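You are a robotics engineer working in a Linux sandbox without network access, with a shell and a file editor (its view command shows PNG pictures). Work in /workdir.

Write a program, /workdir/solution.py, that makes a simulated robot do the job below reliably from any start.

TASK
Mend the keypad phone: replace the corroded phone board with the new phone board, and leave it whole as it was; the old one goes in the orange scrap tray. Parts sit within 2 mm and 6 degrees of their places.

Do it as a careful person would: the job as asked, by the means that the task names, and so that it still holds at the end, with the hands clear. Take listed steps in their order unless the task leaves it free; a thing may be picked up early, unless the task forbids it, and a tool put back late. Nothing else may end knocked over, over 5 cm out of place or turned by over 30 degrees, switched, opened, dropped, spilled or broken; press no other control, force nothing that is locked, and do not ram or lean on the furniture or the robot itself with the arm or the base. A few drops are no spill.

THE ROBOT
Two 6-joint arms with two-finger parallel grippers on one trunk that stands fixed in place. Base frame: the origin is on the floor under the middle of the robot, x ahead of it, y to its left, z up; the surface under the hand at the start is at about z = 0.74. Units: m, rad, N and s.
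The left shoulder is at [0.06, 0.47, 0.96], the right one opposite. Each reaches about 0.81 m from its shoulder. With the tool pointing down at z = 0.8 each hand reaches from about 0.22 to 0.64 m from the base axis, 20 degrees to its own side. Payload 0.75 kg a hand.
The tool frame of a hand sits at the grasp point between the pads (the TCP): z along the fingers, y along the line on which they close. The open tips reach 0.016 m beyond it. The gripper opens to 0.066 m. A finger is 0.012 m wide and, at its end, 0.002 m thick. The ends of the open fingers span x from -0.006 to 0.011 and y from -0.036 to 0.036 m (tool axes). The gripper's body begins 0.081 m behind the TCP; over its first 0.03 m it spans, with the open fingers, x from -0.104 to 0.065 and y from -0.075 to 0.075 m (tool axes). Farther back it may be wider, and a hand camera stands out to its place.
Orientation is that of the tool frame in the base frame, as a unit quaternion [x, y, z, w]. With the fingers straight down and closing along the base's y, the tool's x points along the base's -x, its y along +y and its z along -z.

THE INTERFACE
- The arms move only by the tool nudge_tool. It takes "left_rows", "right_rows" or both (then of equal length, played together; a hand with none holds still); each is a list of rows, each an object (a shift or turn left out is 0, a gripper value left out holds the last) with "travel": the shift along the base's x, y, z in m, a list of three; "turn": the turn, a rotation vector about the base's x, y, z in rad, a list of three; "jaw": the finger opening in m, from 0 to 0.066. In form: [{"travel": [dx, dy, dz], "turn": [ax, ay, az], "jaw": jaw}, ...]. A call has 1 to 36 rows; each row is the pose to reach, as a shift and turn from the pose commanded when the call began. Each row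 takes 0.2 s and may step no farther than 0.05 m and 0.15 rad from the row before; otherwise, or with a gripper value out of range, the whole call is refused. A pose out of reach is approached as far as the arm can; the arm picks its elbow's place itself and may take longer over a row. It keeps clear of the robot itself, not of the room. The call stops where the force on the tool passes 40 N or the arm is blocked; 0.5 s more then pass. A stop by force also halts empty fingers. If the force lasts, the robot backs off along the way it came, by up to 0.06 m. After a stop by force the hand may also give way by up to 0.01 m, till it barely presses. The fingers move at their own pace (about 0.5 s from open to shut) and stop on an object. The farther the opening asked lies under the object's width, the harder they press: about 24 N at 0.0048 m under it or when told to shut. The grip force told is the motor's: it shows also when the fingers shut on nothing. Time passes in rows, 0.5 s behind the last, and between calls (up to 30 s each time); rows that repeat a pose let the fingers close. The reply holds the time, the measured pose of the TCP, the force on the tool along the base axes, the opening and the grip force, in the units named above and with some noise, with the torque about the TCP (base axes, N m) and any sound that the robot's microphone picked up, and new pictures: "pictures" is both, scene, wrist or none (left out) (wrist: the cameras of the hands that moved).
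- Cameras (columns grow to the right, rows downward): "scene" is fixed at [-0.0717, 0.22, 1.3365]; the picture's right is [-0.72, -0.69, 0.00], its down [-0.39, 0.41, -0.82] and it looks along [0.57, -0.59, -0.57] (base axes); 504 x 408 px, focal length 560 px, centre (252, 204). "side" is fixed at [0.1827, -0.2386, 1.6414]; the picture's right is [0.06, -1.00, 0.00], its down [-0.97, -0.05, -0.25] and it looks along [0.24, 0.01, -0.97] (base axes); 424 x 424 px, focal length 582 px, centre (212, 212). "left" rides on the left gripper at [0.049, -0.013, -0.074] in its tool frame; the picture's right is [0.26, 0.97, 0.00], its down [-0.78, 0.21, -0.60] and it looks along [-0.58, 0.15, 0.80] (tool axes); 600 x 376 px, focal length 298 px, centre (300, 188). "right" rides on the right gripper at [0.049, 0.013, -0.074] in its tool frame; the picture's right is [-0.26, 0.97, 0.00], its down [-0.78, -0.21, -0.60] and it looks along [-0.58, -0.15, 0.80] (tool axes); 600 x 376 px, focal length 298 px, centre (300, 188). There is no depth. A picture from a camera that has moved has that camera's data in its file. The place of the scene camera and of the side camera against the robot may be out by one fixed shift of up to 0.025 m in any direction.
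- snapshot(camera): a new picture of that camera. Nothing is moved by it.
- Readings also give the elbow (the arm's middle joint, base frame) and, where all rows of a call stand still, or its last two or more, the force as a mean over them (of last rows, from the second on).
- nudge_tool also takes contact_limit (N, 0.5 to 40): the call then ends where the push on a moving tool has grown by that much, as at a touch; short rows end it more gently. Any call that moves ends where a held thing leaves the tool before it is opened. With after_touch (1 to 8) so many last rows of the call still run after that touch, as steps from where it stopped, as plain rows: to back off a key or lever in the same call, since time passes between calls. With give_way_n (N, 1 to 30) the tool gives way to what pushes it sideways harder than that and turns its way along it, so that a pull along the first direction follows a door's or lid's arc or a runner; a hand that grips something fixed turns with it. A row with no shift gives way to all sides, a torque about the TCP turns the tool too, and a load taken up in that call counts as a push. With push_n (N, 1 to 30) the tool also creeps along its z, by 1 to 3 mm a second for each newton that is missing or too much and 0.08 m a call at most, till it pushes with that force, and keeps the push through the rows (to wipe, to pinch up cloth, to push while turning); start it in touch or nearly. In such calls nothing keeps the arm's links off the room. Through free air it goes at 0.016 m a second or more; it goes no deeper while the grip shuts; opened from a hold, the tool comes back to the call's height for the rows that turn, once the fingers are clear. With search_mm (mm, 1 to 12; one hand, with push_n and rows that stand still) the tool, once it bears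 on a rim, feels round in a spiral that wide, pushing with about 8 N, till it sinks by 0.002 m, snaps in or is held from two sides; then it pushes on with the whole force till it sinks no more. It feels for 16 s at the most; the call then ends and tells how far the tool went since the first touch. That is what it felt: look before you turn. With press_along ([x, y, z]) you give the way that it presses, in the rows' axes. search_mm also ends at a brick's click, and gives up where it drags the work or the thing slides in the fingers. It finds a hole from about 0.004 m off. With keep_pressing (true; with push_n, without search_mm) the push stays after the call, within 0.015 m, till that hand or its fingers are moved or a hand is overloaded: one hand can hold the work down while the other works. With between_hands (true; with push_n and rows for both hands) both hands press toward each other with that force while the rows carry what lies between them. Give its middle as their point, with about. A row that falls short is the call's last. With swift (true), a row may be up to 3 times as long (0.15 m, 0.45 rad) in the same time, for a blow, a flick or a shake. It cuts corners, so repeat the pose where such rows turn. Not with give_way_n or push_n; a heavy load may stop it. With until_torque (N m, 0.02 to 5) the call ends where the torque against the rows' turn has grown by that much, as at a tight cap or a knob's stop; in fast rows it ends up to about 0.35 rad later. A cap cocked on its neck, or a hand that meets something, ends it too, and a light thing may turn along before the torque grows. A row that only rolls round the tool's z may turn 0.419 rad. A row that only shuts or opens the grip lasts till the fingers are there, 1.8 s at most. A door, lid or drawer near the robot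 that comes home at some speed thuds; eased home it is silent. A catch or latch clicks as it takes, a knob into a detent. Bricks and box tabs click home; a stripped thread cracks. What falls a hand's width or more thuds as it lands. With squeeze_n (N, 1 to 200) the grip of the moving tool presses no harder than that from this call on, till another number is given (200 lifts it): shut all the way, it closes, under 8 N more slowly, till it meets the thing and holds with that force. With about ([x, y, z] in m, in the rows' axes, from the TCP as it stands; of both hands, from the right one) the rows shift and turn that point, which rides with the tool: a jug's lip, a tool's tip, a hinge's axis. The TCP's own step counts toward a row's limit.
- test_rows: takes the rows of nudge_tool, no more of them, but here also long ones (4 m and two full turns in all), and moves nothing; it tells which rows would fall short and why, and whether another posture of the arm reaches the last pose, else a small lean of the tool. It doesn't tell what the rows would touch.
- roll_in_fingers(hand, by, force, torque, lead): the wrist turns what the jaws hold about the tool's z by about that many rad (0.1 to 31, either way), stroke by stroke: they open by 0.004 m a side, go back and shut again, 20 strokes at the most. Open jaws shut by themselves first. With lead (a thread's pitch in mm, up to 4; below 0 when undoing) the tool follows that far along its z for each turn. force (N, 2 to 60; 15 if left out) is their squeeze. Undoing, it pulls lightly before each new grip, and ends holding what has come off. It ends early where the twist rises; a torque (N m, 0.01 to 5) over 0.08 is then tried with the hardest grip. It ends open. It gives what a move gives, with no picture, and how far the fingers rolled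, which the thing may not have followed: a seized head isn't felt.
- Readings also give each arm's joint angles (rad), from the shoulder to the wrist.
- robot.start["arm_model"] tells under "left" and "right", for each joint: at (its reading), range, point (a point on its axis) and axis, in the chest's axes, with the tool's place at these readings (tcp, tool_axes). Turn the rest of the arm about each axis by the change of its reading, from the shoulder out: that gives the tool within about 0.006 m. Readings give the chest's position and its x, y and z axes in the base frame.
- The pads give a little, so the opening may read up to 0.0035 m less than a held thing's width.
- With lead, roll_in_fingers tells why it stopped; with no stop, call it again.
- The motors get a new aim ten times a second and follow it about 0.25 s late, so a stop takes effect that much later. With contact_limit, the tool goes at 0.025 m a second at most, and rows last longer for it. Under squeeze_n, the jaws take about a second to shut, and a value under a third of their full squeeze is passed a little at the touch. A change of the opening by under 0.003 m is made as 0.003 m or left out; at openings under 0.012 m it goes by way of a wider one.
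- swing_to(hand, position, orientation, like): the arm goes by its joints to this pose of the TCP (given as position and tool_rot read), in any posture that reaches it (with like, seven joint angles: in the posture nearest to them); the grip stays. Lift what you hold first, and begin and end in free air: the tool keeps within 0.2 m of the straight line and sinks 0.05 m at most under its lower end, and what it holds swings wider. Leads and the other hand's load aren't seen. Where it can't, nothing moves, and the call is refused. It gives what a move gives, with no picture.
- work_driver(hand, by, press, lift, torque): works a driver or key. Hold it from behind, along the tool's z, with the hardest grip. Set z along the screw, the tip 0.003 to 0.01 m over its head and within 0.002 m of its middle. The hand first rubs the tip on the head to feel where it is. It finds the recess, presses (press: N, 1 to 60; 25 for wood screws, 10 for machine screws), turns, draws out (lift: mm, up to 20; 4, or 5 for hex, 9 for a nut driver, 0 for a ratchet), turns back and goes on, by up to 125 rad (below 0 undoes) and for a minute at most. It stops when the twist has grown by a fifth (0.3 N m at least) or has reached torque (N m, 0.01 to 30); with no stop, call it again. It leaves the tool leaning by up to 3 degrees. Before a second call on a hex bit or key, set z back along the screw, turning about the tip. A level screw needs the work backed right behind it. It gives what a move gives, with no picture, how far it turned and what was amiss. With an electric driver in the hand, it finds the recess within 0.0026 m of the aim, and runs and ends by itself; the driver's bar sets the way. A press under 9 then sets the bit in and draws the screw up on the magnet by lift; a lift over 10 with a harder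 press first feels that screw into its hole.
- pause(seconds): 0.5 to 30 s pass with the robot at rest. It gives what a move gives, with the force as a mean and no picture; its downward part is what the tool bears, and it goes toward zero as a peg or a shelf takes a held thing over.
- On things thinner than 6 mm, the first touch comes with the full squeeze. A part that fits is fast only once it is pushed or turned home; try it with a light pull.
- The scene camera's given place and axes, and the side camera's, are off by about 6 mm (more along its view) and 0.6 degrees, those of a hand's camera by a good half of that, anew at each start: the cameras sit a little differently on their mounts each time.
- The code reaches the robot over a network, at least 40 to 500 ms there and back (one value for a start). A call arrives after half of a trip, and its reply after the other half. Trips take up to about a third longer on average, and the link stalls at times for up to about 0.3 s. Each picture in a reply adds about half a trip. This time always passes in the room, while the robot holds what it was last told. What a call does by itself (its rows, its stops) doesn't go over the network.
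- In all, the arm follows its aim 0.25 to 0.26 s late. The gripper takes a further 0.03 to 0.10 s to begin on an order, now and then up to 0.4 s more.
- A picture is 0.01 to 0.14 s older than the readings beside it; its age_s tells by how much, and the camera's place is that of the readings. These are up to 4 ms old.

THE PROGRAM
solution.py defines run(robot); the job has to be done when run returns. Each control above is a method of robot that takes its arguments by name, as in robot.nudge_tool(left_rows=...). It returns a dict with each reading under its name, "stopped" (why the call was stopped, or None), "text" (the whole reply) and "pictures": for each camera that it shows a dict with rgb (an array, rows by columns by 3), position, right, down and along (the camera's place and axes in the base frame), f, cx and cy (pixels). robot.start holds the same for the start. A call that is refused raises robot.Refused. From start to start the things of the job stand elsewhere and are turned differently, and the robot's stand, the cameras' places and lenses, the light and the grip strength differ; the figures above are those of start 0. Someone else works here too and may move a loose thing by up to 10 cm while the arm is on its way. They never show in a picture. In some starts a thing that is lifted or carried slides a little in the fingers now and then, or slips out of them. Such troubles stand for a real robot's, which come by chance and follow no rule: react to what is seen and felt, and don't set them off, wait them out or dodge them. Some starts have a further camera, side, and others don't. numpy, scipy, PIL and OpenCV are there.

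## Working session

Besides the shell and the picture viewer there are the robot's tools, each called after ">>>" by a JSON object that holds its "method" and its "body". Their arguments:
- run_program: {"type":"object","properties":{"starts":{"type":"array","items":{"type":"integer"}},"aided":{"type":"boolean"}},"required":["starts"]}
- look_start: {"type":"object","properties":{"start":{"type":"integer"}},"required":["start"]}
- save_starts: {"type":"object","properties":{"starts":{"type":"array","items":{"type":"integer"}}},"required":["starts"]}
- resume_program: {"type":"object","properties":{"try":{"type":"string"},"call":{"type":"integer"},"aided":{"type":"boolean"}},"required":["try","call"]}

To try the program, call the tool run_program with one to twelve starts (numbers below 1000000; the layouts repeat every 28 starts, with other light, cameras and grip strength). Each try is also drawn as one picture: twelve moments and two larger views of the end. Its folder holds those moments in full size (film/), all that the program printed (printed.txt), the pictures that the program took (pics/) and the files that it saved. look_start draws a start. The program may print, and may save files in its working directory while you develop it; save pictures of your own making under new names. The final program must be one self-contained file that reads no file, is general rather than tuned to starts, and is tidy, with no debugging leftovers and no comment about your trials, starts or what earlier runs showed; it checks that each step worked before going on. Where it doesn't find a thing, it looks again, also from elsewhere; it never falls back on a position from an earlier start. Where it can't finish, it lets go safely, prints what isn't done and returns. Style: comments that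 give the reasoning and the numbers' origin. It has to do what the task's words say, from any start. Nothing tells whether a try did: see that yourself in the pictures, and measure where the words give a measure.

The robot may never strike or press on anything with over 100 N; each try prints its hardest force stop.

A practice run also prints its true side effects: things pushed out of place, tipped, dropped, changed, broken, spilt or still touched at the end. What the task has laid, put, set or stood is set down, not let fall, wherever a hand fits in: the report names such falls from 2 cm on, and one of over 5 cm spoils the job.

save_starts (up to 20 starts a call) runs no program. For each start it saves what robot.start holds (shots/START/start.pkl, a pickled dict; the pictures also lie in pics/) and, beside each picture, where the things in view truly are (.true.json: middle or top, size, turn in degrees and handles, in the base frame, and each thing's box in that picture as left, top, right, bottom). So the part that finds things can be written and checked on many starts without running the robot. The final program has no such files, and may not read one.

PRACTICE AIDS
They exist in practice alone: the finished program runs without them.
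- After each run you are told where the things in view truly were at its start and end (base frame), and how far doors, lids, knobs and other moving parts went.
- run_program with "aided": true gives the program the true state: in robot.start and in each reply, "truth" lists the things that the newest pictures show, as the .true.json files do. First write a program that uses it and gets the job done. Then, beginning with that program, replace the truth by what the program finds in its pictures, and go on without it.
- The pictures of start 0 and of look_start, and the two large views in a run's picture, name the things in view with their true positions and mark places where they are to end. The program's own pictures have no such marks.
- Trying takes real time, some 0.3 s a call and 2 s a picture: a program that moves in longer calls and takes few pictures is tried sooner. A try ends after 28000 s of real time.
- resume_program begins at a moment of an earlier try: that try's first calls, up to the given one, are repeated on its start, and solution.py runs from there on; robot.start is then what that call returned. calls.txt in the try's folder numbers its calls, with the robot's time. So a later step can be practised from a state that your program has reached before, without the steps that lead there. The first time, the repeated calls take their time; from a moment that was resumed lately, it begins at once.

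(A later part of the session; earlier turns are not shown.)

```bash
cd /workdir && cat src/arm.py src/models0.py dev_base.py dev_x2.py
```

```text
# ---------------------------------------------------------------- the arm
# The hand frame has its origin between the ends of the fingers. With the
# fingers down its axes are the base's: x ahead, y along the jaws, z up.
TOOL_HAND = pose((0.0035, 0, 0.016), (0, math.pi, 0))
OPEN = 0.066
JOINTS = [0, 1, 3, 4, 5, 6]  # the third of the seven readings is no real joint

# Friction holds each joint until its aim is this far away (rad), and each new
# aim scatters by the second amount; both come from stepping single joints.
STICTION = np.array([3.0, 12.5, 6.5, 4.0, 4.5, 4.0]) * 1e-3
SCATTER = np.array([1.6, 2.2, 2.2, 3.2, 3.2, 3.2]) * 1e-3


def gap(a, b):
    """Shift and turn, in the base's axes, that lead from pose a to pose b."""
    return np.r_[b[:3, 3] - a[:3, 3], turn_of(b @ inv(a))]


def shifted(a, step):
    """Pose a after a shift (and turn) in the base's axes."""
    out = a.copy()
    out[:3, 3] += step[:3]
    if len(step) == 6:
        out[:3, :3] = Rotation.from_rotvec(step[3:]).as_matrix() @ a[:3, :3]
    return out


def raised(a, height):
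    return shifted(a, (0, 0, height))


class Arm:
    """The right arm, driven so that the fingers come to rest where they are sent."""

    def __init__(self, robot):
        self.robot = robot
        self.reply = robot.start
        model, chest = robot.start["arm_model"]["right"], robot.start["chest position"]
        self.zero = np.array(model["at"])[JOINTS]
        self.points = np.array(model["point"])[JOINTS] + chest
        self.axes = np.array(model["axis"])[JOINTS]
        axes = Rotation.from_matrix(np.array(model["tool_axes"]).T)
        self.zero_hand = pose(np.add(model["tcp"], chest), axes.as_rotvec()) @ TOOL_HAND
        # The joint angles at which the present command would leave no friction.
        self.aim = self.joints()
        # The turn from the hand's attitude as read to its true one.
        self.lean = np.eye(3)

    def joints(self):
        return np.array(self.reply["right_joint angles"])[JOINTS]

    def read(self):
        turn = Rotation.from_quat(self.reply["right_tool_rot"]).as_rotvec()
        return pose(self.reply["right_position"], turn) @ TOOL_HAND

    def hand(self):
        out = self.read()
        out[:3, :3] = self.lean @ out[:3, :3]
        return out

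    def width(self):
        return self.reply["right_width"]

    def force(self):
        return np.array(self.reply.get("right_mean force", self.reply["right_ft_force"]))

    def forward(self, joints):
        """The hand's pose at these joint angles, and its Jacobian."""
        chain, axes, points = np.eye(4), [], []
        for point, axis, angle in zip(self.points, self.axes, joints - self.zero):
            axes.append(chain[:3, :3] @ axis)
            points.append(carry(chain, point))
            chain = chain @ pose(point, axis * angle) @ pose(-point)
        hand = chain @ self.zero_hand
        return hand, np.r_[np.cross(axes, hand[:3, 3] - np.array(points)).T, np.array(axes).T]

    def inverse(self, goal, joints):
        for _ in range(3):
            hand, jacobian = self.forward(joints)
            joints = joints + np.linalg.solve(jacobian, gap(hand, goal))
        return joints

    def send(self, aims, jaw=None, picture=False, touching=False, **options):
        """Play these joint aims as rows, and update the estimate of the aim."""
        before, first = self.joints(), self.aim
        hand_tool = inv(TOOL_HAND)
        origin = self.forward(first)[0] @ hand_tool
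        rows = []
        for aim in aims:
            step = gap(origin, self.forward(aim)[0] @ hand_tool)
            rows.append({"travel": step[:3].tolist(), "turn": step[3:].tolist()})
            if jaw is not None:
                rows[-1]["jaw"] = float(np.clip(jaw, 0, OPEN))
        self.reply = self.robot.nudge_tool(
            right_rows=rows, pictures="wrist" if picture else "none", **options)
        now = self.joints()
        if self.reply["stopped"]:
            self.aim = now
        elif touching:
            self.aim = aims[-1]
        else:
            # A joint that moved trails its aim by its stiction; one that stood
            # still has its aim nearer than that. A long move changes the sag,
            # so there the reading is trusted fully.
            slack, went = aims[-1] - now, now - before
            told = np.where(abs(went) > 0.0025, np.sign(went) * STICTION,
                            slack.clip(-0.6 * STICTION, 0.6 * STICTION))
            trust = np.where(abs(went) > 0.05, 0.9, 0.55)
            self.aim = aims[-1] + trust * (told - slack)
        return self.reply["stopped"]

    def path(self, goal, pace):
        """Joint aims along a straight line, each leading its joint by the stiction."""
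        step = gap(self.hand(), goal)
        joints = self.joints()
        begin = self.forward(joints)[0]
        count = math.ceil(max(np.linalg.norm(step[:3]) / pace, np.linalg.norm(step[3:]) / 0.08, 1))
        count = min(count, 32)
        aims = []
        for k in range(1, count + 1):
            last, joints = joints, self.inverse(shifted(begin, step * k / count), joints)
            aims.append(joints + STICTION * ((joints - last) * count / SCATTER / 2).clip(-1, 1))
        return aims

    def move(self, goal, pace=0.025, **options):
        aims = self.path(goal, pace)
        return self.send(aims + aims[-1:] * 2, **options)

    def settle(self, goal, xy=0.5 * MM, z=1.5 * MM, turn=0.6 * DEG, tries=12):
        """Creep up to a pose, moving only those joints that are worth their scatter."""
        allowed = np.array([xy, xy, z, turn, turn, turn])
        for _ in range(tries):
            error = gap(self.hand(), goal) / allowed
            if np.all(abs(error) <= 1):
                return True
            joints = self.joints()
            jacobian = self.forward(joints)[1] / allowed[:, None]
            risk = np.sum((0.6 * SCATTER * jacobian) ** 2, 0)
            best = (math.inf, None)
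            for code in range(1, 64):
                used = (code >> np.arange(6)) & 1 == 1
                step = np.zeros(6)
                step[used] = np.linalg.lstsq(jacobian[:, used], error, rcond=None)[0]
                cost = np.sum((error - jacobian @ step) ** 2) + risk[used].sum()
                best = min(best, (cost, step), key=lambda pair: pair[0])
            step = best[1]
            self.send([joints + step + np.sign(step) * (STICTION - 0.7 * SCATTER)] * 2)
        return bool(np.all(abs(gap(self.hand(), goal)) <= allowed))

    def jaws(self, opening, **options):
        return self.send([self.aim] * 6, jaw=opening, touching=True, **options)

HAND_CAM = pose((-0.04516, 0.01296, 0.0906), (2.0492, 1.5777, 0.5222))
def finger_edges(width):
    edges = []
    for side in (1, -1):
        y = side * width / MM / 2
        far, up_far = np.array([4.75, y, 0]), np.array([3.43, side * 0.91, 10])
        near, up_near = np.array([-5.07, y + side * 2.07, 0]), np.array([-2.1, side * 4.1, 10])
        edges += [slanted((-3.75, y, 0), (3.75, y, 0), (0, -side, -1), DARK, 10),
                  slanted(far + 0.1 * up_far, far + 2 * up_far, (1, 0, -0.3), DARK, 20),
                  slanted(near + 0.1 * up_near, near + 2 * up_near, (-1, 0, -0.3), DARK, 20)]
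    return np.vstack(edges)
def finger_corners(width, side):
    y = width / MM / 2
    corners = np.array([(-4.75, y, 0), (4.75, y, 0), (-5.07, y + 2.1, 0), (4.75, y + 2.1, 0),
                        (-16.6, y + 24.6, 55), (23.6, y + 5, 55), (-16.6, y + 3, 55), (23.6, y + 60, 55), (-16.6, y + 60, 62)])
    return corners * (MM, side * MM, MM)
COVER = np.vstack([box(-59.46,59.46,-25.82,25.82,45.75,RED,ONLY_FAR,corner=9),
      box(7.41,40.7,-16.25,16.25,46.6,RED,ONLY_FAR,hole=True,corner=1.5),
      box(-51.32,-10.32,-18.43,18.43,46.6,RED,ONLY_FAR,hole=True,corner=1.5)])
def keypad_edges():
    top = 46.6
    edges = [box(4.2, 6.25, 7.85, 13.85, top, GREEN, step=0.8, corner=0.5),
             box(4.2, 6.25, -13.85, -7.85, top, RED, step=0.8, corner=0.5),
             box(3.07, 13.1, -4.68, 4.68, top, LIGHT, corner=2.7, step=1),
             box(-23.1, 15.4, -17.25, 17.25, 46.1, DARK, wall=5.1, corner=3),
             box(-25.8, 25.8, -21.46, 21.46, 41.0, LIGHT, wall=ONLY_FAR, corner=4, step=2.5)]
    for x in -1.37 - 5.72 * np.arange(4):
        for y in (-10.64, 0, 10.64):
            edges.append(box(x - 2.43, x + 2.43, y - 4.71, y + 4.71, top, LIGHT, corner=1.5, step=3))
    return np.vstack(edges + [ring(22.5, y, 1.86, 41.0, DARK) for y in (-18, 18)])
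KEYPAD = keypad_edges()
SCREEN = np.vstack([box(-21, 21, -19, 19, 44.4, LIGHT, wall=ONLY_FAR, corner=1.5),
                    box(-15.8, 19.33, -17.3, 17.3, 44.4, DARK, corner=1),
                    box(-20.76, -16.6, -11.85, 11.85, 44.4, ORANGE, step=1, sides="NRL")])
EAR = np.vstack([box(-4.1, 4.1, -7.9, 7.9, 44.5, LIGHT, wall=ONLY_FAR, step=0.8, corner=1.2),
                 box(-2.7, 2.7, -6, 6, 44.5, DARK, step=0.8)])

import pickle
class Rec:
    def __init__(s,robot): s.r=robot;s.start=robot.start;s.Refused=robot.Refused;s.log=[]
    def __getattr__(s,n):
        def f(*a,**k):
            r=getattr(s.r,n)(*a,**k);s.log.append((n,k,r));return r
        return f
OUT=open('out.txt','w')
def say(*a): print(*a,file=OUT,flush=True)
np.set_printoptions(suppress=True,linewidth=200,precision=2)
def s6(T):
    s=six(T);return '%s %s'%((s[:3]*1e3).round(1),(s[3:]/DEG).round(1))
class Dev:
    def __init__(s,robot):
        s.robot=Rec(robot);s.arm=Arm(s.robot);s.hand_cam=HAND_CAM;s.shots=[]
    def look(s,tag=''):
        r=s.robot.snapshot(camera='right');v=View(r['pictures']['right'])
        for side in (1,-1): v.hidden|=v.outline(carry(inv(s.hand_cam),finger_corners(s.arm.width(),side)))
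        s.shots.append(dict(tag=tag,pic=r['pictures']['right'],hand=s.arm.hand(),read=s.arm.read(),w=s.arm.width(),hand_cam=s.hand_cam,call=len(s.robot.log),truth=r.get('truth')))
        return v
    def calib(s):
        v=s.look('calib');v.hidden[:]=0
        f=v.fit(finger_edges(s.arm.width()),inv(HAND_CAM),spread(3,3.5,.25,.25),reaches=(25,16,10,6,3,2,2))
        s.hand_cam=inv(f.pose);say('calib',f.hits,s6(HAND_CAM@f.pose))
    def see(s,edges,guess,tag,reaches=(20,14,10,6,4,3,2,2),doubt=spread(8,8,3,3)):
        v=s.look(tag);C=s.arm.hand()@s.hand_cam
        f=v.fit(edges,inv(C)@guess,doubt,reaches=reaches)
        T=C@f.pose;up=T[:3,2];s.arm.lean=Rotation.from_rotvec(np.cross(up,(0,0,1))).as_matrix()@s.arm.lean
        T=s.arm.hand()@s.hand_cam@f.pose
        say(tag,f.hits,round(f.share,2),s6(T),'hand in thing',s6(inv(T)@s.arm.hand()));s.shots[-1]['T']=f.pose
        return T
    def note(s,tag,T=np.eye(4)):
        r=s.arm.reply
        say(len(s.robot.log),tag,s6(inv(T)@s.arm.hand()),'F',s.arm.force(),'w',r['right_width'],r['right_grasp_force'],r['stopped'],[l for l in r['text'].split('\n') if not l.startswith(('left','right','chest','clock'))])
    def dump(s):
        pickle.dump(s.shots,open('shots.pkl','wb'))
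        pickle.dump([(n,k,{a:b for a,b in r.items() if a!='pictures'}) for n,k,r in s.robot.log],open('log.pkl','wb'))
def run(robot):
    if 'arm_model' not in robot.start: robot.start['arm_model']=pickle.load(open('/workdir/shots/0/start.pkl','rb'))['arm_model']
    d=Dev(robot);a=d.arm
    E=lambda a,b,c:pose((0,0,0),Rotation.from_euler('xyz',[a,b,c],degrees=True).as_rotvec())
    ALL=np.vstack([moved(KEYPAD,at_mm(-27)),moved(SCREEN,at_mm(21.8))])
    def fine(model,T,tag):
        v=d.look(tag);C=a.hand()@d.hand_cam
        f=v.fit(model,inv(C)@T,spread(3,1,.2,3),reaches=(6,4,3,2,2));N=C@f.pose
        say(tag,f.hits,round(f.share,2),s6(inv(T)@N),'hand in thing',s6(inv(N)@a.hand()));d.shots[-1]['T']=f.pose
        return N
    def pick(model,T,x,z,w,name,sq=15):
        a.move(T@at_mm(x,0,62));a.move(T@at_mm(x,0,54),jaw=(w+9)*MM);T=fine(model,T,name)
        a.settle(T@at_mm(x,0,50));T=fine(model,T,name)
        a.move(T@at_mm(x,0,z+1),pace=.003);a.settle(T@at_mm(x,0,z),z=.0005,xy=.0008);d.note('down',T);T=fine(model,T,name)
        a.jaws(0,squeeze_n=sq);d.note('grip',T);fine(model,T,name+' grip')
        H=inv(a.hand())@T
        a.move(raised(a.hand(),.006),pace=.0015);d.note('lift',T);fine(model,a.hand()@H,name+' lift')
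        a.move(raised(a.hand(),.008),pace=.003);d.note('lift',T);fine(model,a.hand()@H,name+' lift')
        return H
    def put(G,w):
        a.move(shifted(a.hand(),(G[0,3]-a.hand()[0,3],G[1,3]-a.hand()[1,3],.005)));d.look('over')
        a.move(raised(G,.012));a.settle(raised(G,.008));d.look('over')
        for k in range(12):
            T=a.forward(a.aim)[0];a.send([a.inverse(raised(T,-.002),a.aim)]*3,touching=True)
            if a.force()[2]>3:break
        d.note('lower',G);d.look('put');a.jaws((w+12)*MM);a.move(raised(a.hand(),.02),pace=.005);d.look('left');a.move(raised(a.hand(),.04));d.look('left')
    def tour(ps,tag):
        a.jaws(OPEN)
        for p,R in ps:
            a.move(raised(a.hand(),.012));a.move(P@at_mm(*p)@R);d.look(tag)
    try:
        a.move(pose((0.35,-0.33,0.88)));d.calib()
        a.move(pose((0.42,-0.245,0.82)));a.move(pose((0.42,-0.245,0.82)))
        a.lean=Rotation.from_rotvec(np.array([-.8,1.3,0])*DEG).as_matrix()
        P=d.see(ALL,pose((0.4435,-0.2415,0.7405),(0,0,.04)),'phone',reaches=(8,6,4,3,2,2))
        a.move(P@at_mm(-20,0,60));P=d.see(ALL,P,'phone',reaches=(8,6,4,3,2,2))
        R=P@at_mm(-15-1,-105+3,0,-.04)
        pick(KEYPAD,P@at_mm(-27),-2,42.5,34.5,'keypad');put(R@at_mm(-50,0,15.5),34.5)
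        a.move(P@at_mm(30,0,65));P=d.see(SCREEN,P@at_mm(21.8),'screen',reaches=(8,6,4,3,2,2),doubt=spread(4,2,.3,1))@at_mm(-21.8)
        pick(EAR,P@at_mm(49.7),0.5,41.5,16,'ear',10);put(P@at_mm(-40,-68,2.5),16)
        a.move(P@at_mm(0,0,70))
        pick(SCREEN,P@at_mm(21.8),0,40.5,38,'screen');put(R@at_mm(30,0,13.5),38)
        a.move(P@at_mm(0,0,70))
        say('TOUR',len(d.robot.log))
        tour([((-40,0,70),E(0,0,0)),((0,0,55),E(0,0,0)),((35,0,52),E(0,0,0)),((-10,0,65),E(0,20,0)),((-20,10,58),E(0,0,-70)),((20,25,50),E(25,0,0)@E(0,0,-80)),((0,-20,60),E(0,0,70))],'board')
        a.move(P@at_mm(0,0,70));say('BOARD',len(d.robot.log))
    finally: d.dump()
```

```bash
cd /workdir && cat tools/vis.py tools/sh.py tools/e8.py; cat dev_x1.py; ls runs* tries* 2>/dev/null
```

```text
import sys;sys.path[:0]=['/workdir/src','/workdir/tools']
from geom import *
from common import Kin,save,pickle,json,Rot
np.set_printoptions(suppress=True,linewidth=200,precision=2)
def rect(v,T,z,x0,x1,y0,y1,res=0.2,grid=0,gamma=1.0,hidden=False):
    "ortho picture in thing frame (mm), x up, y left"
    xs=x1-(np.arange(round((x1-x0)/res))+.5)*res;ys=y1-(np.arange(round((y1-y0)/res))+.5)*res
    X=np.stack(list(np.meshgrid(xs,ys,indexing='ij'))+[np.full((len(xs),len(ys)),z)],-1)*MM
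    uv=(v.project(carry(T,X))-.5).astype(np.float32)
    im=cv2.remap(v.rgb,uv[...,0],uv[...,1],cv2.INTER_CUBIC).clip(0,255)
    if gamma!=1: im=255*(im/255)**gamma
    im=im.astype(np.uint8)
    if grid: ticks(im,x0,x1,y0,y1,res,grid)
    return im
def ticks(im,x0,x1,y0,y1,res,grid):
    for x in np.arange(math.ceil(x0/grid)*grid,x1,grid):
        r=int((x1-x)/res);cv2.putText(im,'%g'%x,(0,r+4),0,0.38,(255,255,0),1)
        for y in np.arange(math.ceil(y0/grid)*grid,y1,grid):
            c=int((y1-y)/res);im[max(r-1,0):r+1,max(c-1,0):c+1]=(0,255,255)
    for y in np.arange(math.ceil(y0/grid)*grid,y1,grid):
        cv2.putText(im,'%g'%y,(int((y1-y)/res)-8,10),0,0.38,(255,255,0),1)
def overlay(v,items,s=2,gamma=0.8,crop=None):
    im=cv2.resize((255*(v.rgb/255)**gamma).astype(np.uint8),None,fx=s,fy=s,interpolation=cv2.INTER_CUBIC)
    cs,_=cv2.findContours(cv2.resize(v.hidden,None,fx=s,fy=s,interpolation=0),0,1);cv2.drawContours(im,cs,-1,(0,0,255),1)
    for it in items:
        e,T=it[:2];hid=v.hidden if len(it)<3 or it[2] is None else v.hidden|it[2]
        idx,pl,n,f,c=v.find_edges(e,T,2,hid)
        if len(idx)==0: continue
        px=v.project(carry(T,pl));m=f-np.sum(n*px,1)
        for p,mm,cc in zip(px,m,c):
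            cv2.circle(im,(int(p[0]*s),int(p[1]*s)),1,(0,255,0) if abs(mm)<1 and cc>2.7 else (255,0,255),-1)
    if crop: im=im[crop[1]*s:crop[3]*s,crop[0]*s:crop[2]*s]
    return im
def tile(ims,cols):
    h=max(i.shape[0] for i in ims);w=max(i.shape[1] for i in ims)
    M=np.zeros((((len(ims)+cols-1)//cols)*h,cols*w,3),np.uint8)
    for k,i in enumerate(ims):
        r,c=divmod(k,cols);M[r*h:r*h+i.shape[0],c*w:c*w+i.shape[1]]=i
    return M
def show6(T):
    s=six(T);return '%s %s'%((s[:3]*1e3).round(2),(s[3:]/DEG).round(2))
def refine(make,par,free,views,poses,iters=6,reach=2.5,sig=2.0,verbose=True,pdoubt=None):
    """bundle adjust: make(par)->edges; poses cam_thing list (modified)."""
    par=dict(par);p0=dict(par)
    for it in range(iters):
        E=make(par);D=[]
        for k in free:
            q=dict(par);q[k]+=1e-3;E2=make(q)
            if E2.shape!=E.shape: q[k]-=2e-3;E2=2*E-make(q)
            D.append((E2-E)/1e-3)
        n=len(free);H=np.eye(n)/sig**2;g=np.array([p0[k]-par[k] for k in free])/sig**2;st=[];allm=[]
        for v,T in zip(views,poses):
            idx,pl,nr,f,c=v.find_edges(E,T,reach,v.hidden)
            ic=carry(T,pl);m=f-np.sum(nr*v.project(ic),1)
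            push=(v.f/ic[:,2:]*np.c_[nr,-np.sum(nr*ic[:,:2],1)/ic[:,2]])@T[:3,:3]
            Jp=np.c_[push,np.cross(pl,push)]
            low=pl[:,2]<E[idx,2]-1e-9
            Jm=np.stack([np.sum(push*d[idx,:3],1)-push[:,2]*low*d[idx,6] for d in D],1) if n else np.zeros((len(idx),0))
            w=((c-1.5)/4).clip(0,1)/(1+(m/(1.5 if it<iters/2 else 0.7))**2)**2
            A=np.linalg.inv(Jp.T@(w[:,None]*Jp)+np.diag(1/(spread(20,20,10,10) if pdoubt is None else pdoubt)**2));B=Jp.T@(w[:,None]*Jm);b=Jp.T@(w*m)
            H+=Jm.T@(w[:,None]*Jm)-B.T@A@B;g+=Jm.T@(w*m)-B.T@A@b;st.append((A,B,b));allm.append(m[(c>3)&(abs(m)<1.5)])
        d=np.linalg.solve(H,g)
        for k,x in zip(free,d):par[k]+=x
        for i,(A,B,b) in enumerate(st):
            s=A@(b-B@d);poses[i]=poses[i]@pose(s[:3],s[3:])
    if verbose:
        sd=np.sqrt(np.diag(np.linalg.inv(H)))
        print('rms px',np.sqrt(np.mean(np.concatenate(allm)**2)).round(3),' '.join('%s=%.2f(%.2f)'%(k,par[k],s) for k,s in zip(free,sd)))
    return par
from vis import *
import glob
def load(run):
    d=glob.glob(f'/workdir/runs/{run}*')[0]
    return pickle.load(open(d+'/shots.pkl','rb'))
if __name__=='__main__':
    S=load(sys.argv[1])
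    if len(sys.argv)==2: print([(i,s['tag'],s['call']) for i,s in enumerate(S)])
    else:
        ims=[]
        for i in sys.argv[4:]:
            im=S[int(i)]['pic']['rgb'];sc=float(sys.argv[3]);im=cv2.resize((255*(im/255)**.8).astype(np.uint8),None,fx=sc,fy=sc,interpolation=cv2.INTER_CUBIC if sc>1 else cv2.INTER_AREA)
            cv2.putText(im,'%s %s'%(i,S[int(i)]['tag']),(3,14),0,.5,(255,255,0));ims.append(im)
        save('/workdir/view/a.png',tile(ims,int(sys.argv[2])))
from sh import *
exec(open('src/models0.py').read())
S=load('006')
P=S[4]['hand']@S[4]['hand_cam']@S[4]['T']
def view(s):
    v=View(s['pic'])
    for side in (1,-1): v.hidden|=v.outline(carry(inv(s['hand_cam']),finger_corners(s['w'],side)))
    return v
def keypad(p):
    z=p['kz']
    E=[box(p['g0'],p['g1'],p['gy0'],p['gy1'],z,GREEN,step=.8,corner=.5),box(p['g0'],p['g1'],-p['gy1'],-p['gy0'],z,RED,step=.8,corner=.5),
       box(p['rc']-p['ro'],p['rc']+p['ro'],-p['rw'],p['rw'],z,LIGHT,corner=2.7,step=1),
       box(p['b0'],p['b1'],-p['bw'],p['bw'],p['bz'],DARK,wall=p['bz']-p['mz'],corner=3),
       box(p['m0'],p['m1'],-p['mw'],p['mw'],p['mz'],LIGHT,wall=ONLY_FAR,corner=4,step=2.5)]
    for r in range(4):
        for c in (-1,0,1):
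            x=p['p0']-r*p['pr'];y=c*p['pc'];E.append(box(x-p['pl'],x+p['pl'],y-p['pw'],y+p['pw'],z,LIGHT,corner=1.5,step=3))
    for s in (1,-1):E.append(ring(p['hx'],s*p['hy'],p['hr'],p['mz'],DARK))
    return np.vstack(E)
def screen(p):
    z=p['sz']
    return np.vstack([box(-p['sl'],p['sl'],-p['sw'],p['sw'],z,LIGHT,wall=ONLY_FAR,corner=1.5),
      box(p['d0'],p['d1'],-p['dw'],p['dw'],z+p['dz'],DARK,corner=1),box(p['o0'],p['o1'],-p['ow'],p['ow'],z,ORANGE,step=1,sides='NRL')])
def ear(p):
    return np.vstack([box(-p['el'],p['el'],-p['ew'],p['ew'],p['ez'],LIGHT,wall=ONLY_FAR,step=.8,corner=1.2),box(-p['il'],p['il'],-p['iw'],p['iw'],p['ez'],DARK,step=.8)])
def make(p):
    return np.vstack([moved(keypad(p),at_mm(-27)),moved(screen(p),at_mm(p['sx'],p['sy'],0,p['sa']*DEG)),moved(ear(p),at_mm(p['ex'],p['ey'],0,p['ea']*DEG))])
par=dict(kz=46.6,g0=4.2,g1=6.4,gy0=7.84,gy1=13.93,rc=8.3,ro=5,rw=4.7,b0=-22.8,b1=15.6,bw=17.2,bz=46.5,mz=40.5,m0=-26,m1=26,mw=21.3,p0=-1.3,pr=5.7,pc=10.6,pl=2.4,pw=4.6,hx=22.5,hy=17.8,hr=1.8,
 sx=22,sy=0,sa=0,sz=44,sl=21,sw=19,d0=-16,d1=19.3,dw=17.3,dz=0,o0=-20.7,o1=-16.6,ow=11.9,ex=50.3,ey=0,ea=3,el=4,ew=8,ez=44,il=2.6,iw=6)
if __name__=='__main__':
    del S[20];V=[view(S[i]) for i in range(16,23)];T=[]
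    for v,s in zip(V,S[16:]):
        f=v.fit(make(par),inv(s['hand']@s['hand_cam'])@P,spread(3,2,1,1),reaches=(10,7,5,3,2,2));T.append(f.pose);print(f.hits,round(f.share,2),show6(s['hand']@s['hand_cam']@f.pose))
    par=refine(make,par,[k for k in par if k not in('kz','g0','gy1','o1','sw')]+['gy1'],V,T,iters=10,reach=2)
    for s,t in zip(S[16:],T):print(show6(s['hand']@s['hand_cam']@t))
    save('view/a.png',tile([overlay(V[k],[(make(par),T[k])],2,crop=(180,0,480,300)) for k in (0,3,6)],3))
    pickle.dump((par,T),open('/tmp/e8.pkl','wb'))
def run(robot):
    d=Dev(robot);a=d.arm
    try:
        d.robot.nudge_tool(left_rows=[{'travel':[-0.01*k,0.025*k,0.006*k]} for k in range(1,9)],pictures='none')
        a.move(pose((0.35,-0.33,0.88)));d.calib()
        a.move(pose((0.38,-0.245,0.87)));a.move(pose((0.38,-0.245,0.87)))
        P=d.see(COVER,pose((0.445,-0.24,0.745)),'phone')
        a.move(P@at_mm(0,0,70));P=d.see(COVER,P,'phone')
        a.move(P@at_mm(0,0,55));P=d.see(COVER,P,'phone')
        say(a.settle(P@at_mm(0,0,52)));d.note('hover',P)
        a.move(P@at_mm(0,0,40),pace=.004);say(a.settle(P@at_mm(0,0,39),z=.001));d.note('down',P)
        P=d.see(COVER,P,'phone')
        a.jaws(0);d.note('grip',P);d.look('grip')
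        for k in range(14):
            T=a.forward(a.aim)[0];a.send([a.inverse(raised(T,.003),a.aim)]*3,touching=True);d.note('pull',P)
            if k%3==2:d.look('pull')
        a.move(P@at_mm(0,0,90));d.note('up',P);d.look('up')
        a.move(P@at_mm(-15,-180,70));d.look('rest')
        a.move(P@at_mm(-15,-180,30));a.settle(P@at_mm(-15,-180,28));d.look('rest');d.note('over',P)
        for k in range(12):
            T=a.forward(a.aim)[0];a.send([a.inverse(raised(T,-.002),a.aim)]*3,touching=True);d.note('lower',P)
            if a.force()[2]>4:break
        d.look('rest');a.jaws(OPEN);d.look('open');a.move(raised(a.hand(),.06));d.look('left')
        E=lambda a,b,c:pose((0,0,0),Rotation.from_euler('xyz',[a,b,c],degrees=True).as_rotvec())
        for p,R in [((-40,0,70),E(0,0,0)),((0,0,58),E(0,0,0)),((35,0,55),E(0,0,0)),((-10,0,65),E(0,20,0)),((-40,0,60),E(0,-20,0)),((-20,10,60),E(0,0,-70)),((25,10,60),E(0,0,-70)),((0,-20,65),E(0,0,70))]:
            a.move(raised(a.hand(),.01));a.move(P@at_mm(*p)@R);d.look('open phone')
    finally: d.dump()
runs:
003_start0
004_start0
005_start0
005_start3
005_start7
006_start0
007_start0
```

```bash
cd /workdir && python3 tools/sh.py 007 && python3 tools/sh.py 007 2 1.5 37 38 39 40 41 42 && cat runs/007_start0/out.txt | cut -c1-220 | tail -70
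```

```text
[(0, 'calib', 2), (1, 'phone', 5), (2, 'phone', 7), (3, 'keypad', 10), (4, 'keypad', 22), (5, 'keypad', 27), (6, 'keypad grip', 29), (7, 'keypad lift', 31), (8, 'keypad lift', 33), (9, 'over', 35), (10, 'over', 40), (11, 'put', 51), (12, 'left', 54), (13, 'left', 56), (14, 'screen', 58), (15, 'ear', 61), (16, 'ear', 71), (17, 'ear', 74), (18, 'ear grip', 76), (19, 'ear lift', 78), (20, 'ear lift', 80), (21, 'over', 82), (22, 'over', 88), (23, 'put', 96), (24, 'left', 99), (25, 'left', 101), (26, 'screen', 105), (27, 'screen', 108), (28, 'screen', 112), (29, 'screen grip', 114), (30, 'screen lift', 116), (31, 'screen lift', 118), (32, 'over', 120), (33, 'over', 131), (34, 'put', 140), (35, 'left', 143), (36, 'left', 145), (37, 'board', 150), (38, 'board', 153), (39, 'board', 156), (40, 'board', 159), (41, 'board', 162), (42, 'board', 165), (43, 'board', 168)]
calib 93 [-2.3  0.1  7.3] [ 0.1  0.1 -0.2]
phone 485 1.0 [ 443.6 -241.3  740.9] [0.  0.  2.4] hand in thing [-24.   -3.4  77.4] [-1.1  1.2 -2.4]
phone 487 1.0 [ 443.7 -241.5  741. ] [-0.  -0.   2.4] hand in thing [-18.7  -0.   61.6] [ 0.1 -0.   0.2]
keypad 288 0.99 [-0.3  0.7 -0.4] [0.  0.1 0. ] hand in thing [-1.9 -1.8 54.1] [-0.3  0.   0.1]
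keypad 293 0.99 [0.1 0.  0.1] [ 0.1  0.  -0.1] hand in thing [-2.3  0.2 50. ] [0.3 0.1 0.2]
26 down [-1.9 -0.4 42.7] [ 0.  -0.   0.2] F [ 0.  -0.2  1.3] w 0.044 0.1 None []
keypad 286 0.98 [ 0. -0.  0.] [0.  0.  0.1] hand in thing [-2.  -0.4 42.7] [ 0.  -0.1  0.1]
28 grip [-2.4 -0.3 42. ] [ 0.  -0.1  0.1] F [-0.37 -0.84  2.17] w 0.0343 13.8 None []
keypad grip 244 0.99 [-0.1 -0.3 -0.3] [0.  0.  0.6] hand in thing [-2.4 -0.  42.2] [-0.  -0.1 -0.5]
30 lift [-2.7 -0.7 46.8] [-0.1  0.2 -0.1] F [ 0.66  0.31 -2.16] w 0.0343 13.4 None []
keypad lift 242 0.98 [-0.1 -0.3 -0.2] [ 0.  -0.   0.6] hand in thing [-2.3 -0.  42.2] [-0.  -0.1 -0.5]
32 lift [-3.4 -0.7 54. ] [-0.2  0.3 -0.1] F [ 0.28 -0.01 -2.33] w 0.0343 13.4 None []
keypad lift 230 0.93 [-0.1 -0.3 -0.2] [0.  0.  0.6] hand in thing [-2.3 -0.  42.2] [-0.  -0.1 -0.5]
50 lower [ 5.8  2.  -1.1] [ 0.3 -1.4 -0.1] F [-0.89 -0.72  5.39] w 0.0343 13.8 None []
screen 191 1.0 [ 466.1 -243.3  740.5] [-0.   0.   2.9] hand in thing [ 8.   4.1 60.8] [ 0.2 -0.  -0.3]
ear 60 1.0 [ 0.3 -0.8  0.3] [-0. -0.  2.] hand in thing [ 0.9  1.8 53.8] [ 0.4 -0.  -2. ]
ear 60 1.0 [-0.3  0.1  0.1] [-0.  -0.   0.7] hand in thing [ 0.9 -0.5 49.8] [-0.2 -0.1 -0.4]
73 down [ 0.3  0.6 41.2] [ 0.1  0.2 -0.3] F [-3.  -1.  -0.2] w 0.0255 0.0 None []
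ear 57 0.95 [-0.7  0.4 -0. ] [ 0.  -0.  -0.3] hand in thing [ 1.   0.3 41.2] [ 0.1  0.2 -0. ]
75 grip [ 1.5  0.4 41.4] [0.1 0.2 0.1] F [-2.72 -1.26 -0.11] w 0.0155 8.8 None []
ear grip 46 0.98 [0.4 0.4 0.3] [-0.  -0.  -0.2] hand in thing [ 1.1  0.  41.1] [0.1 0.2 0.3]
77 lift [ 0.9 -0.  42.8] [0.1 0.5 0.1] F [ 1.94  1.11 -1.72] w 0.0155 8.3 None []
ear lift 46 0.98 [0.4 0.4 0.3] [-0.  -0.  -0.3] hand in thing [ 1.1  0.  41.1] [0.1 0.3 0.4]
79 lift [-0.4 -0.5 48.5] [-0.1  0.8  0.1] F [ 0.29  0.2  -1.7 ] w 0.0155 8.6 None []
ear lift 45 0.96 [0.3 0.4 0.3] [-0.  -0.  -0.3] hand in thing [ 1.1 -0.  41.1] [0.1 0.3 0.4]
95 lower [ 0.4  0.3 -0.7] [-0.1 -0.7 -0.1] F [-0.95 -0.88  6.01] w 0.0155 9.1 None []
screen 191 1.0 [-0.7  0.9 -0.1] [-0.   0.   0.5] hand in thing [ 1.  -0.7 55.5] [ 0.1 -0.3 -0.5]
screen 191 1.0 [-0.  -0.  -0.2] [-0.  -0.   0.1] hand in thing [-0.1 -0.5 50.1] [ 0.1  0.1 -0.3]
111 down [ 0.6 -0.1 40.6] [ 0.2 -0.3  0.1] F [2.5 1.2 0.4] w 0.0475 0.0 None []
screen 191 1.0 [0.1 0.  0.2] [-0. -0.  0.] hand in thing [ 0.5 -0.1 40.4] [ 0.2 -0.3  0. ]
113 grip [ 0.4 -0.7 40.4] [ 0.1 -0.3 -0.2] F [1.35 0.07 0.04] w 0.0372 13.7 None []
screen grip 156 1.0 [-0.2 -0.7  0.2] [ 0.  -0.  -0.1] hand in thing [ 0.6 -0.  40.2] [ 0.1 -0.3 -0.1]
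115 lift [-1.5 -1.6 44.2] [-0.1  0.1 -0.2] F [-0.21  0.   -1.74] w 0.0372 12.9 None []
screen lift 156 1.0 [-0.2 -0.7  0.1] [ 0.   0.  -0.1] hand in thing [ 0.5 -0.  40.3] [ 0.1 -0.3 -0.1]
117 lift [-2.1 -1.9 51.4] [-0.1  0.3 -0.2] F [ 0.24  0.04 -1.99] w 0.0372 12.9 None []
screen lift 156 1.0 [-0.2 -0.7  0.1] [ 0.   0.  -0.1] hand in thing [ 0.5 -0.1 40.3] [ 0.1 -0.3 -0.1]
139 lower [ 2.  -0.2 -1.5] [-0.1 -0.8 -0.2] F [-2.19 -0.64  7.93] w 0.0372 13.3 None []
TOUR 146
BOARD 169
```

View /workdir/view/a.png

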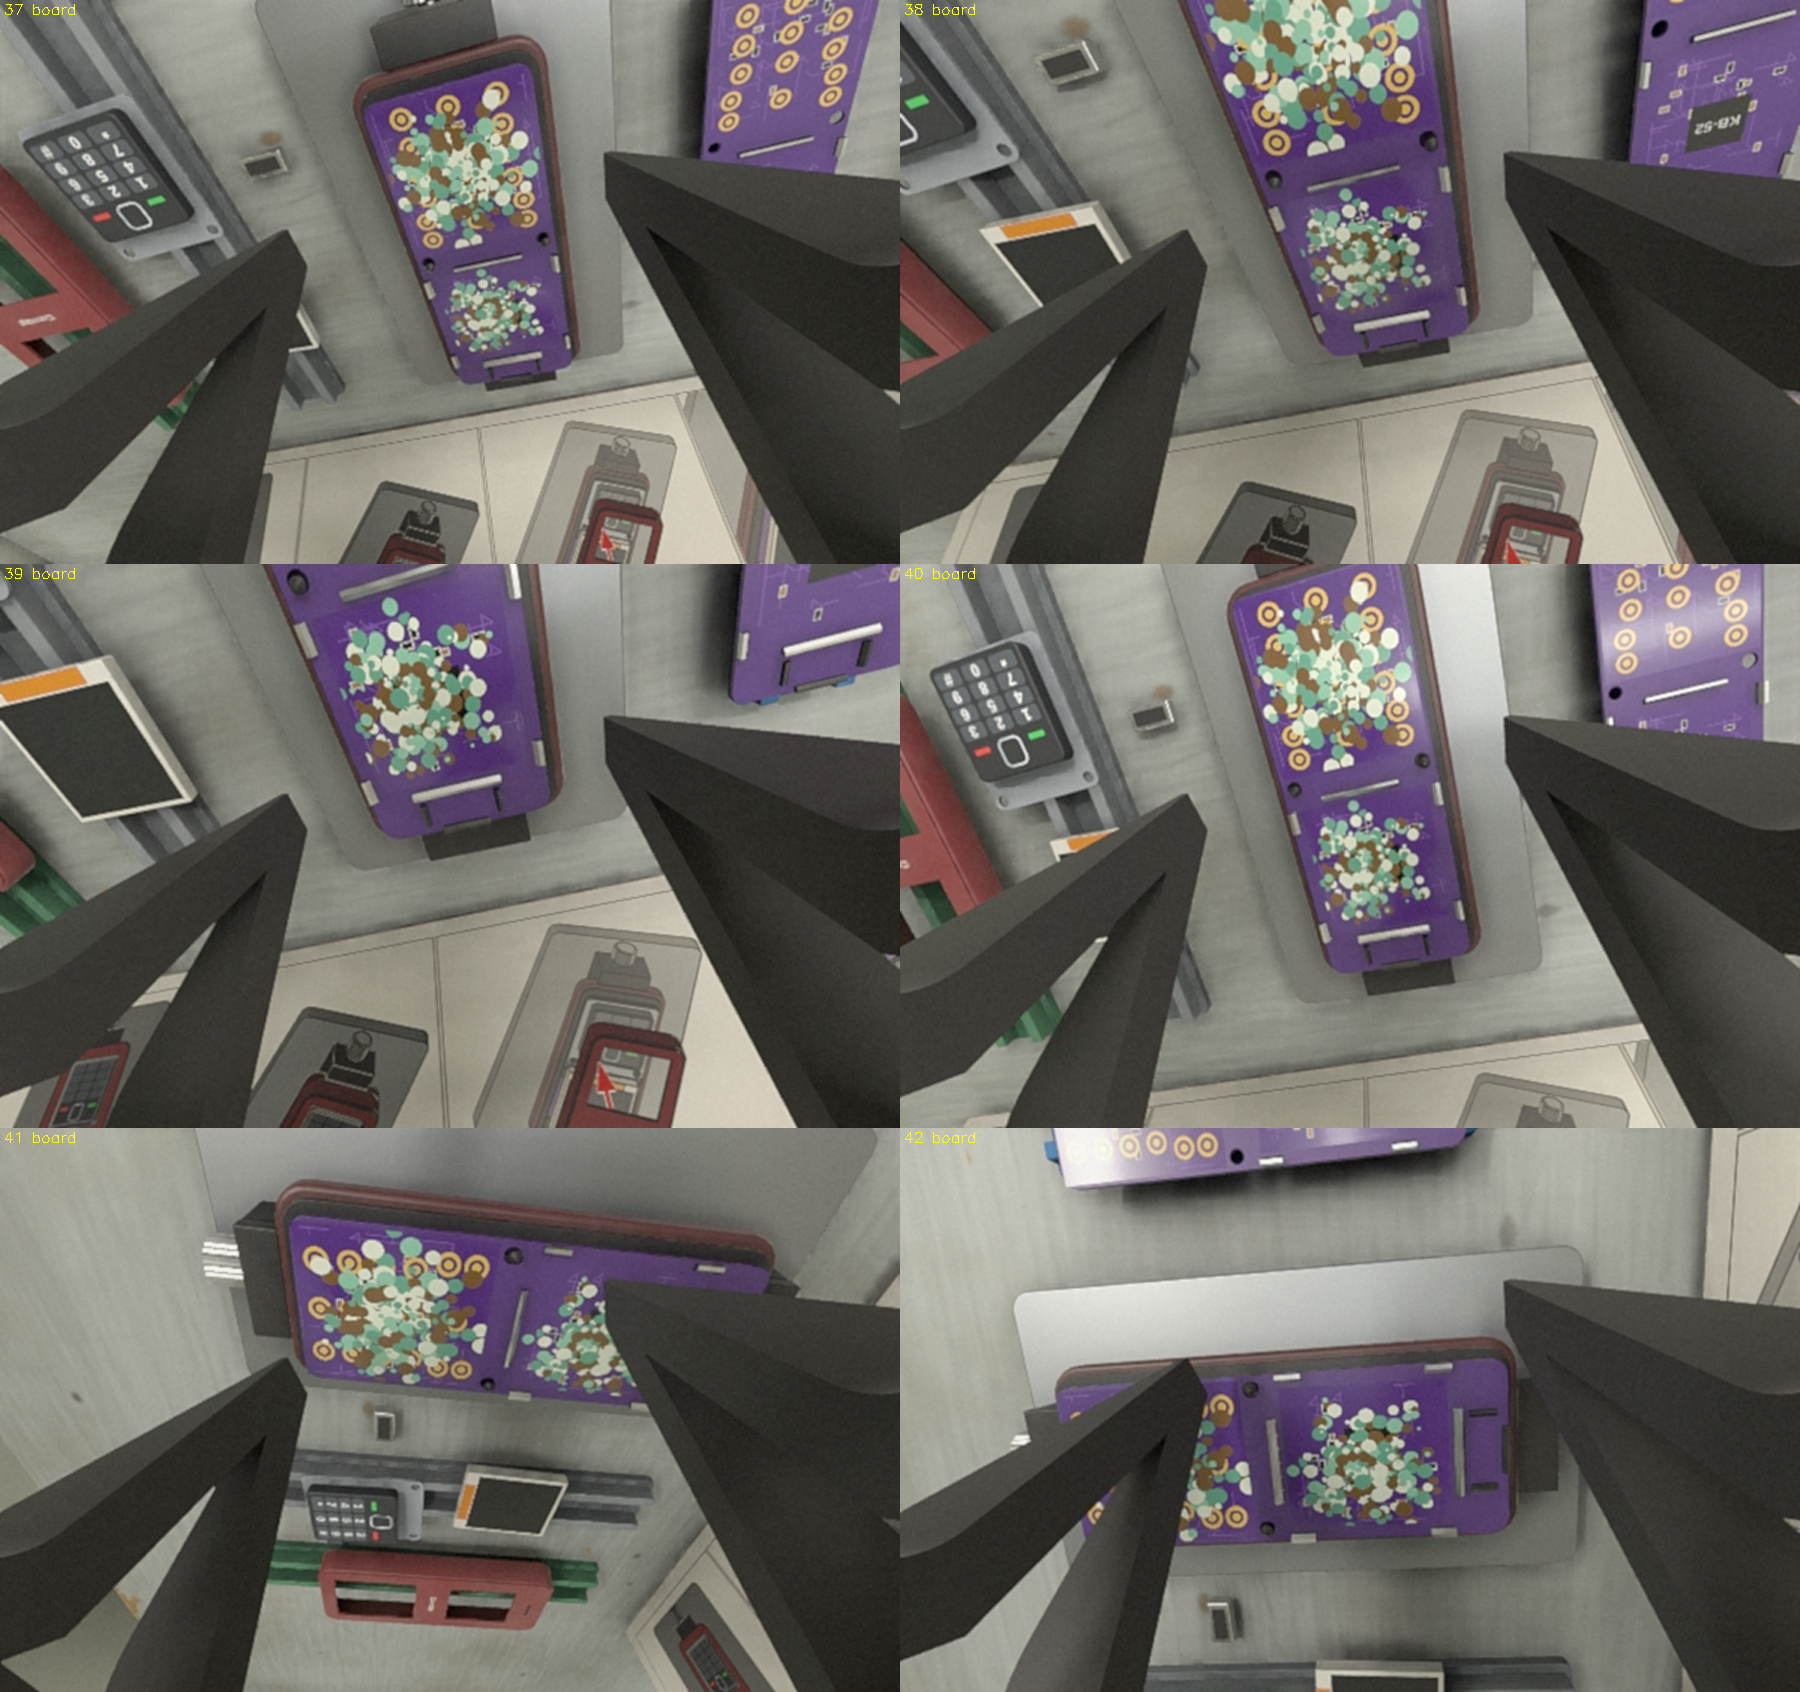

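```bash
cd /workdir && python3 tools/sh.py 007 3 1 9 10 11 12 13 22 23 24 33 34 35 36; cat runs/007_start0/printed.txt | tail -5; ls runs/007_start0
```

```text
calls.txt
film
film.png
log.pkl
out.txt
pics
printed.txt
shots.pkl
solution.py
```

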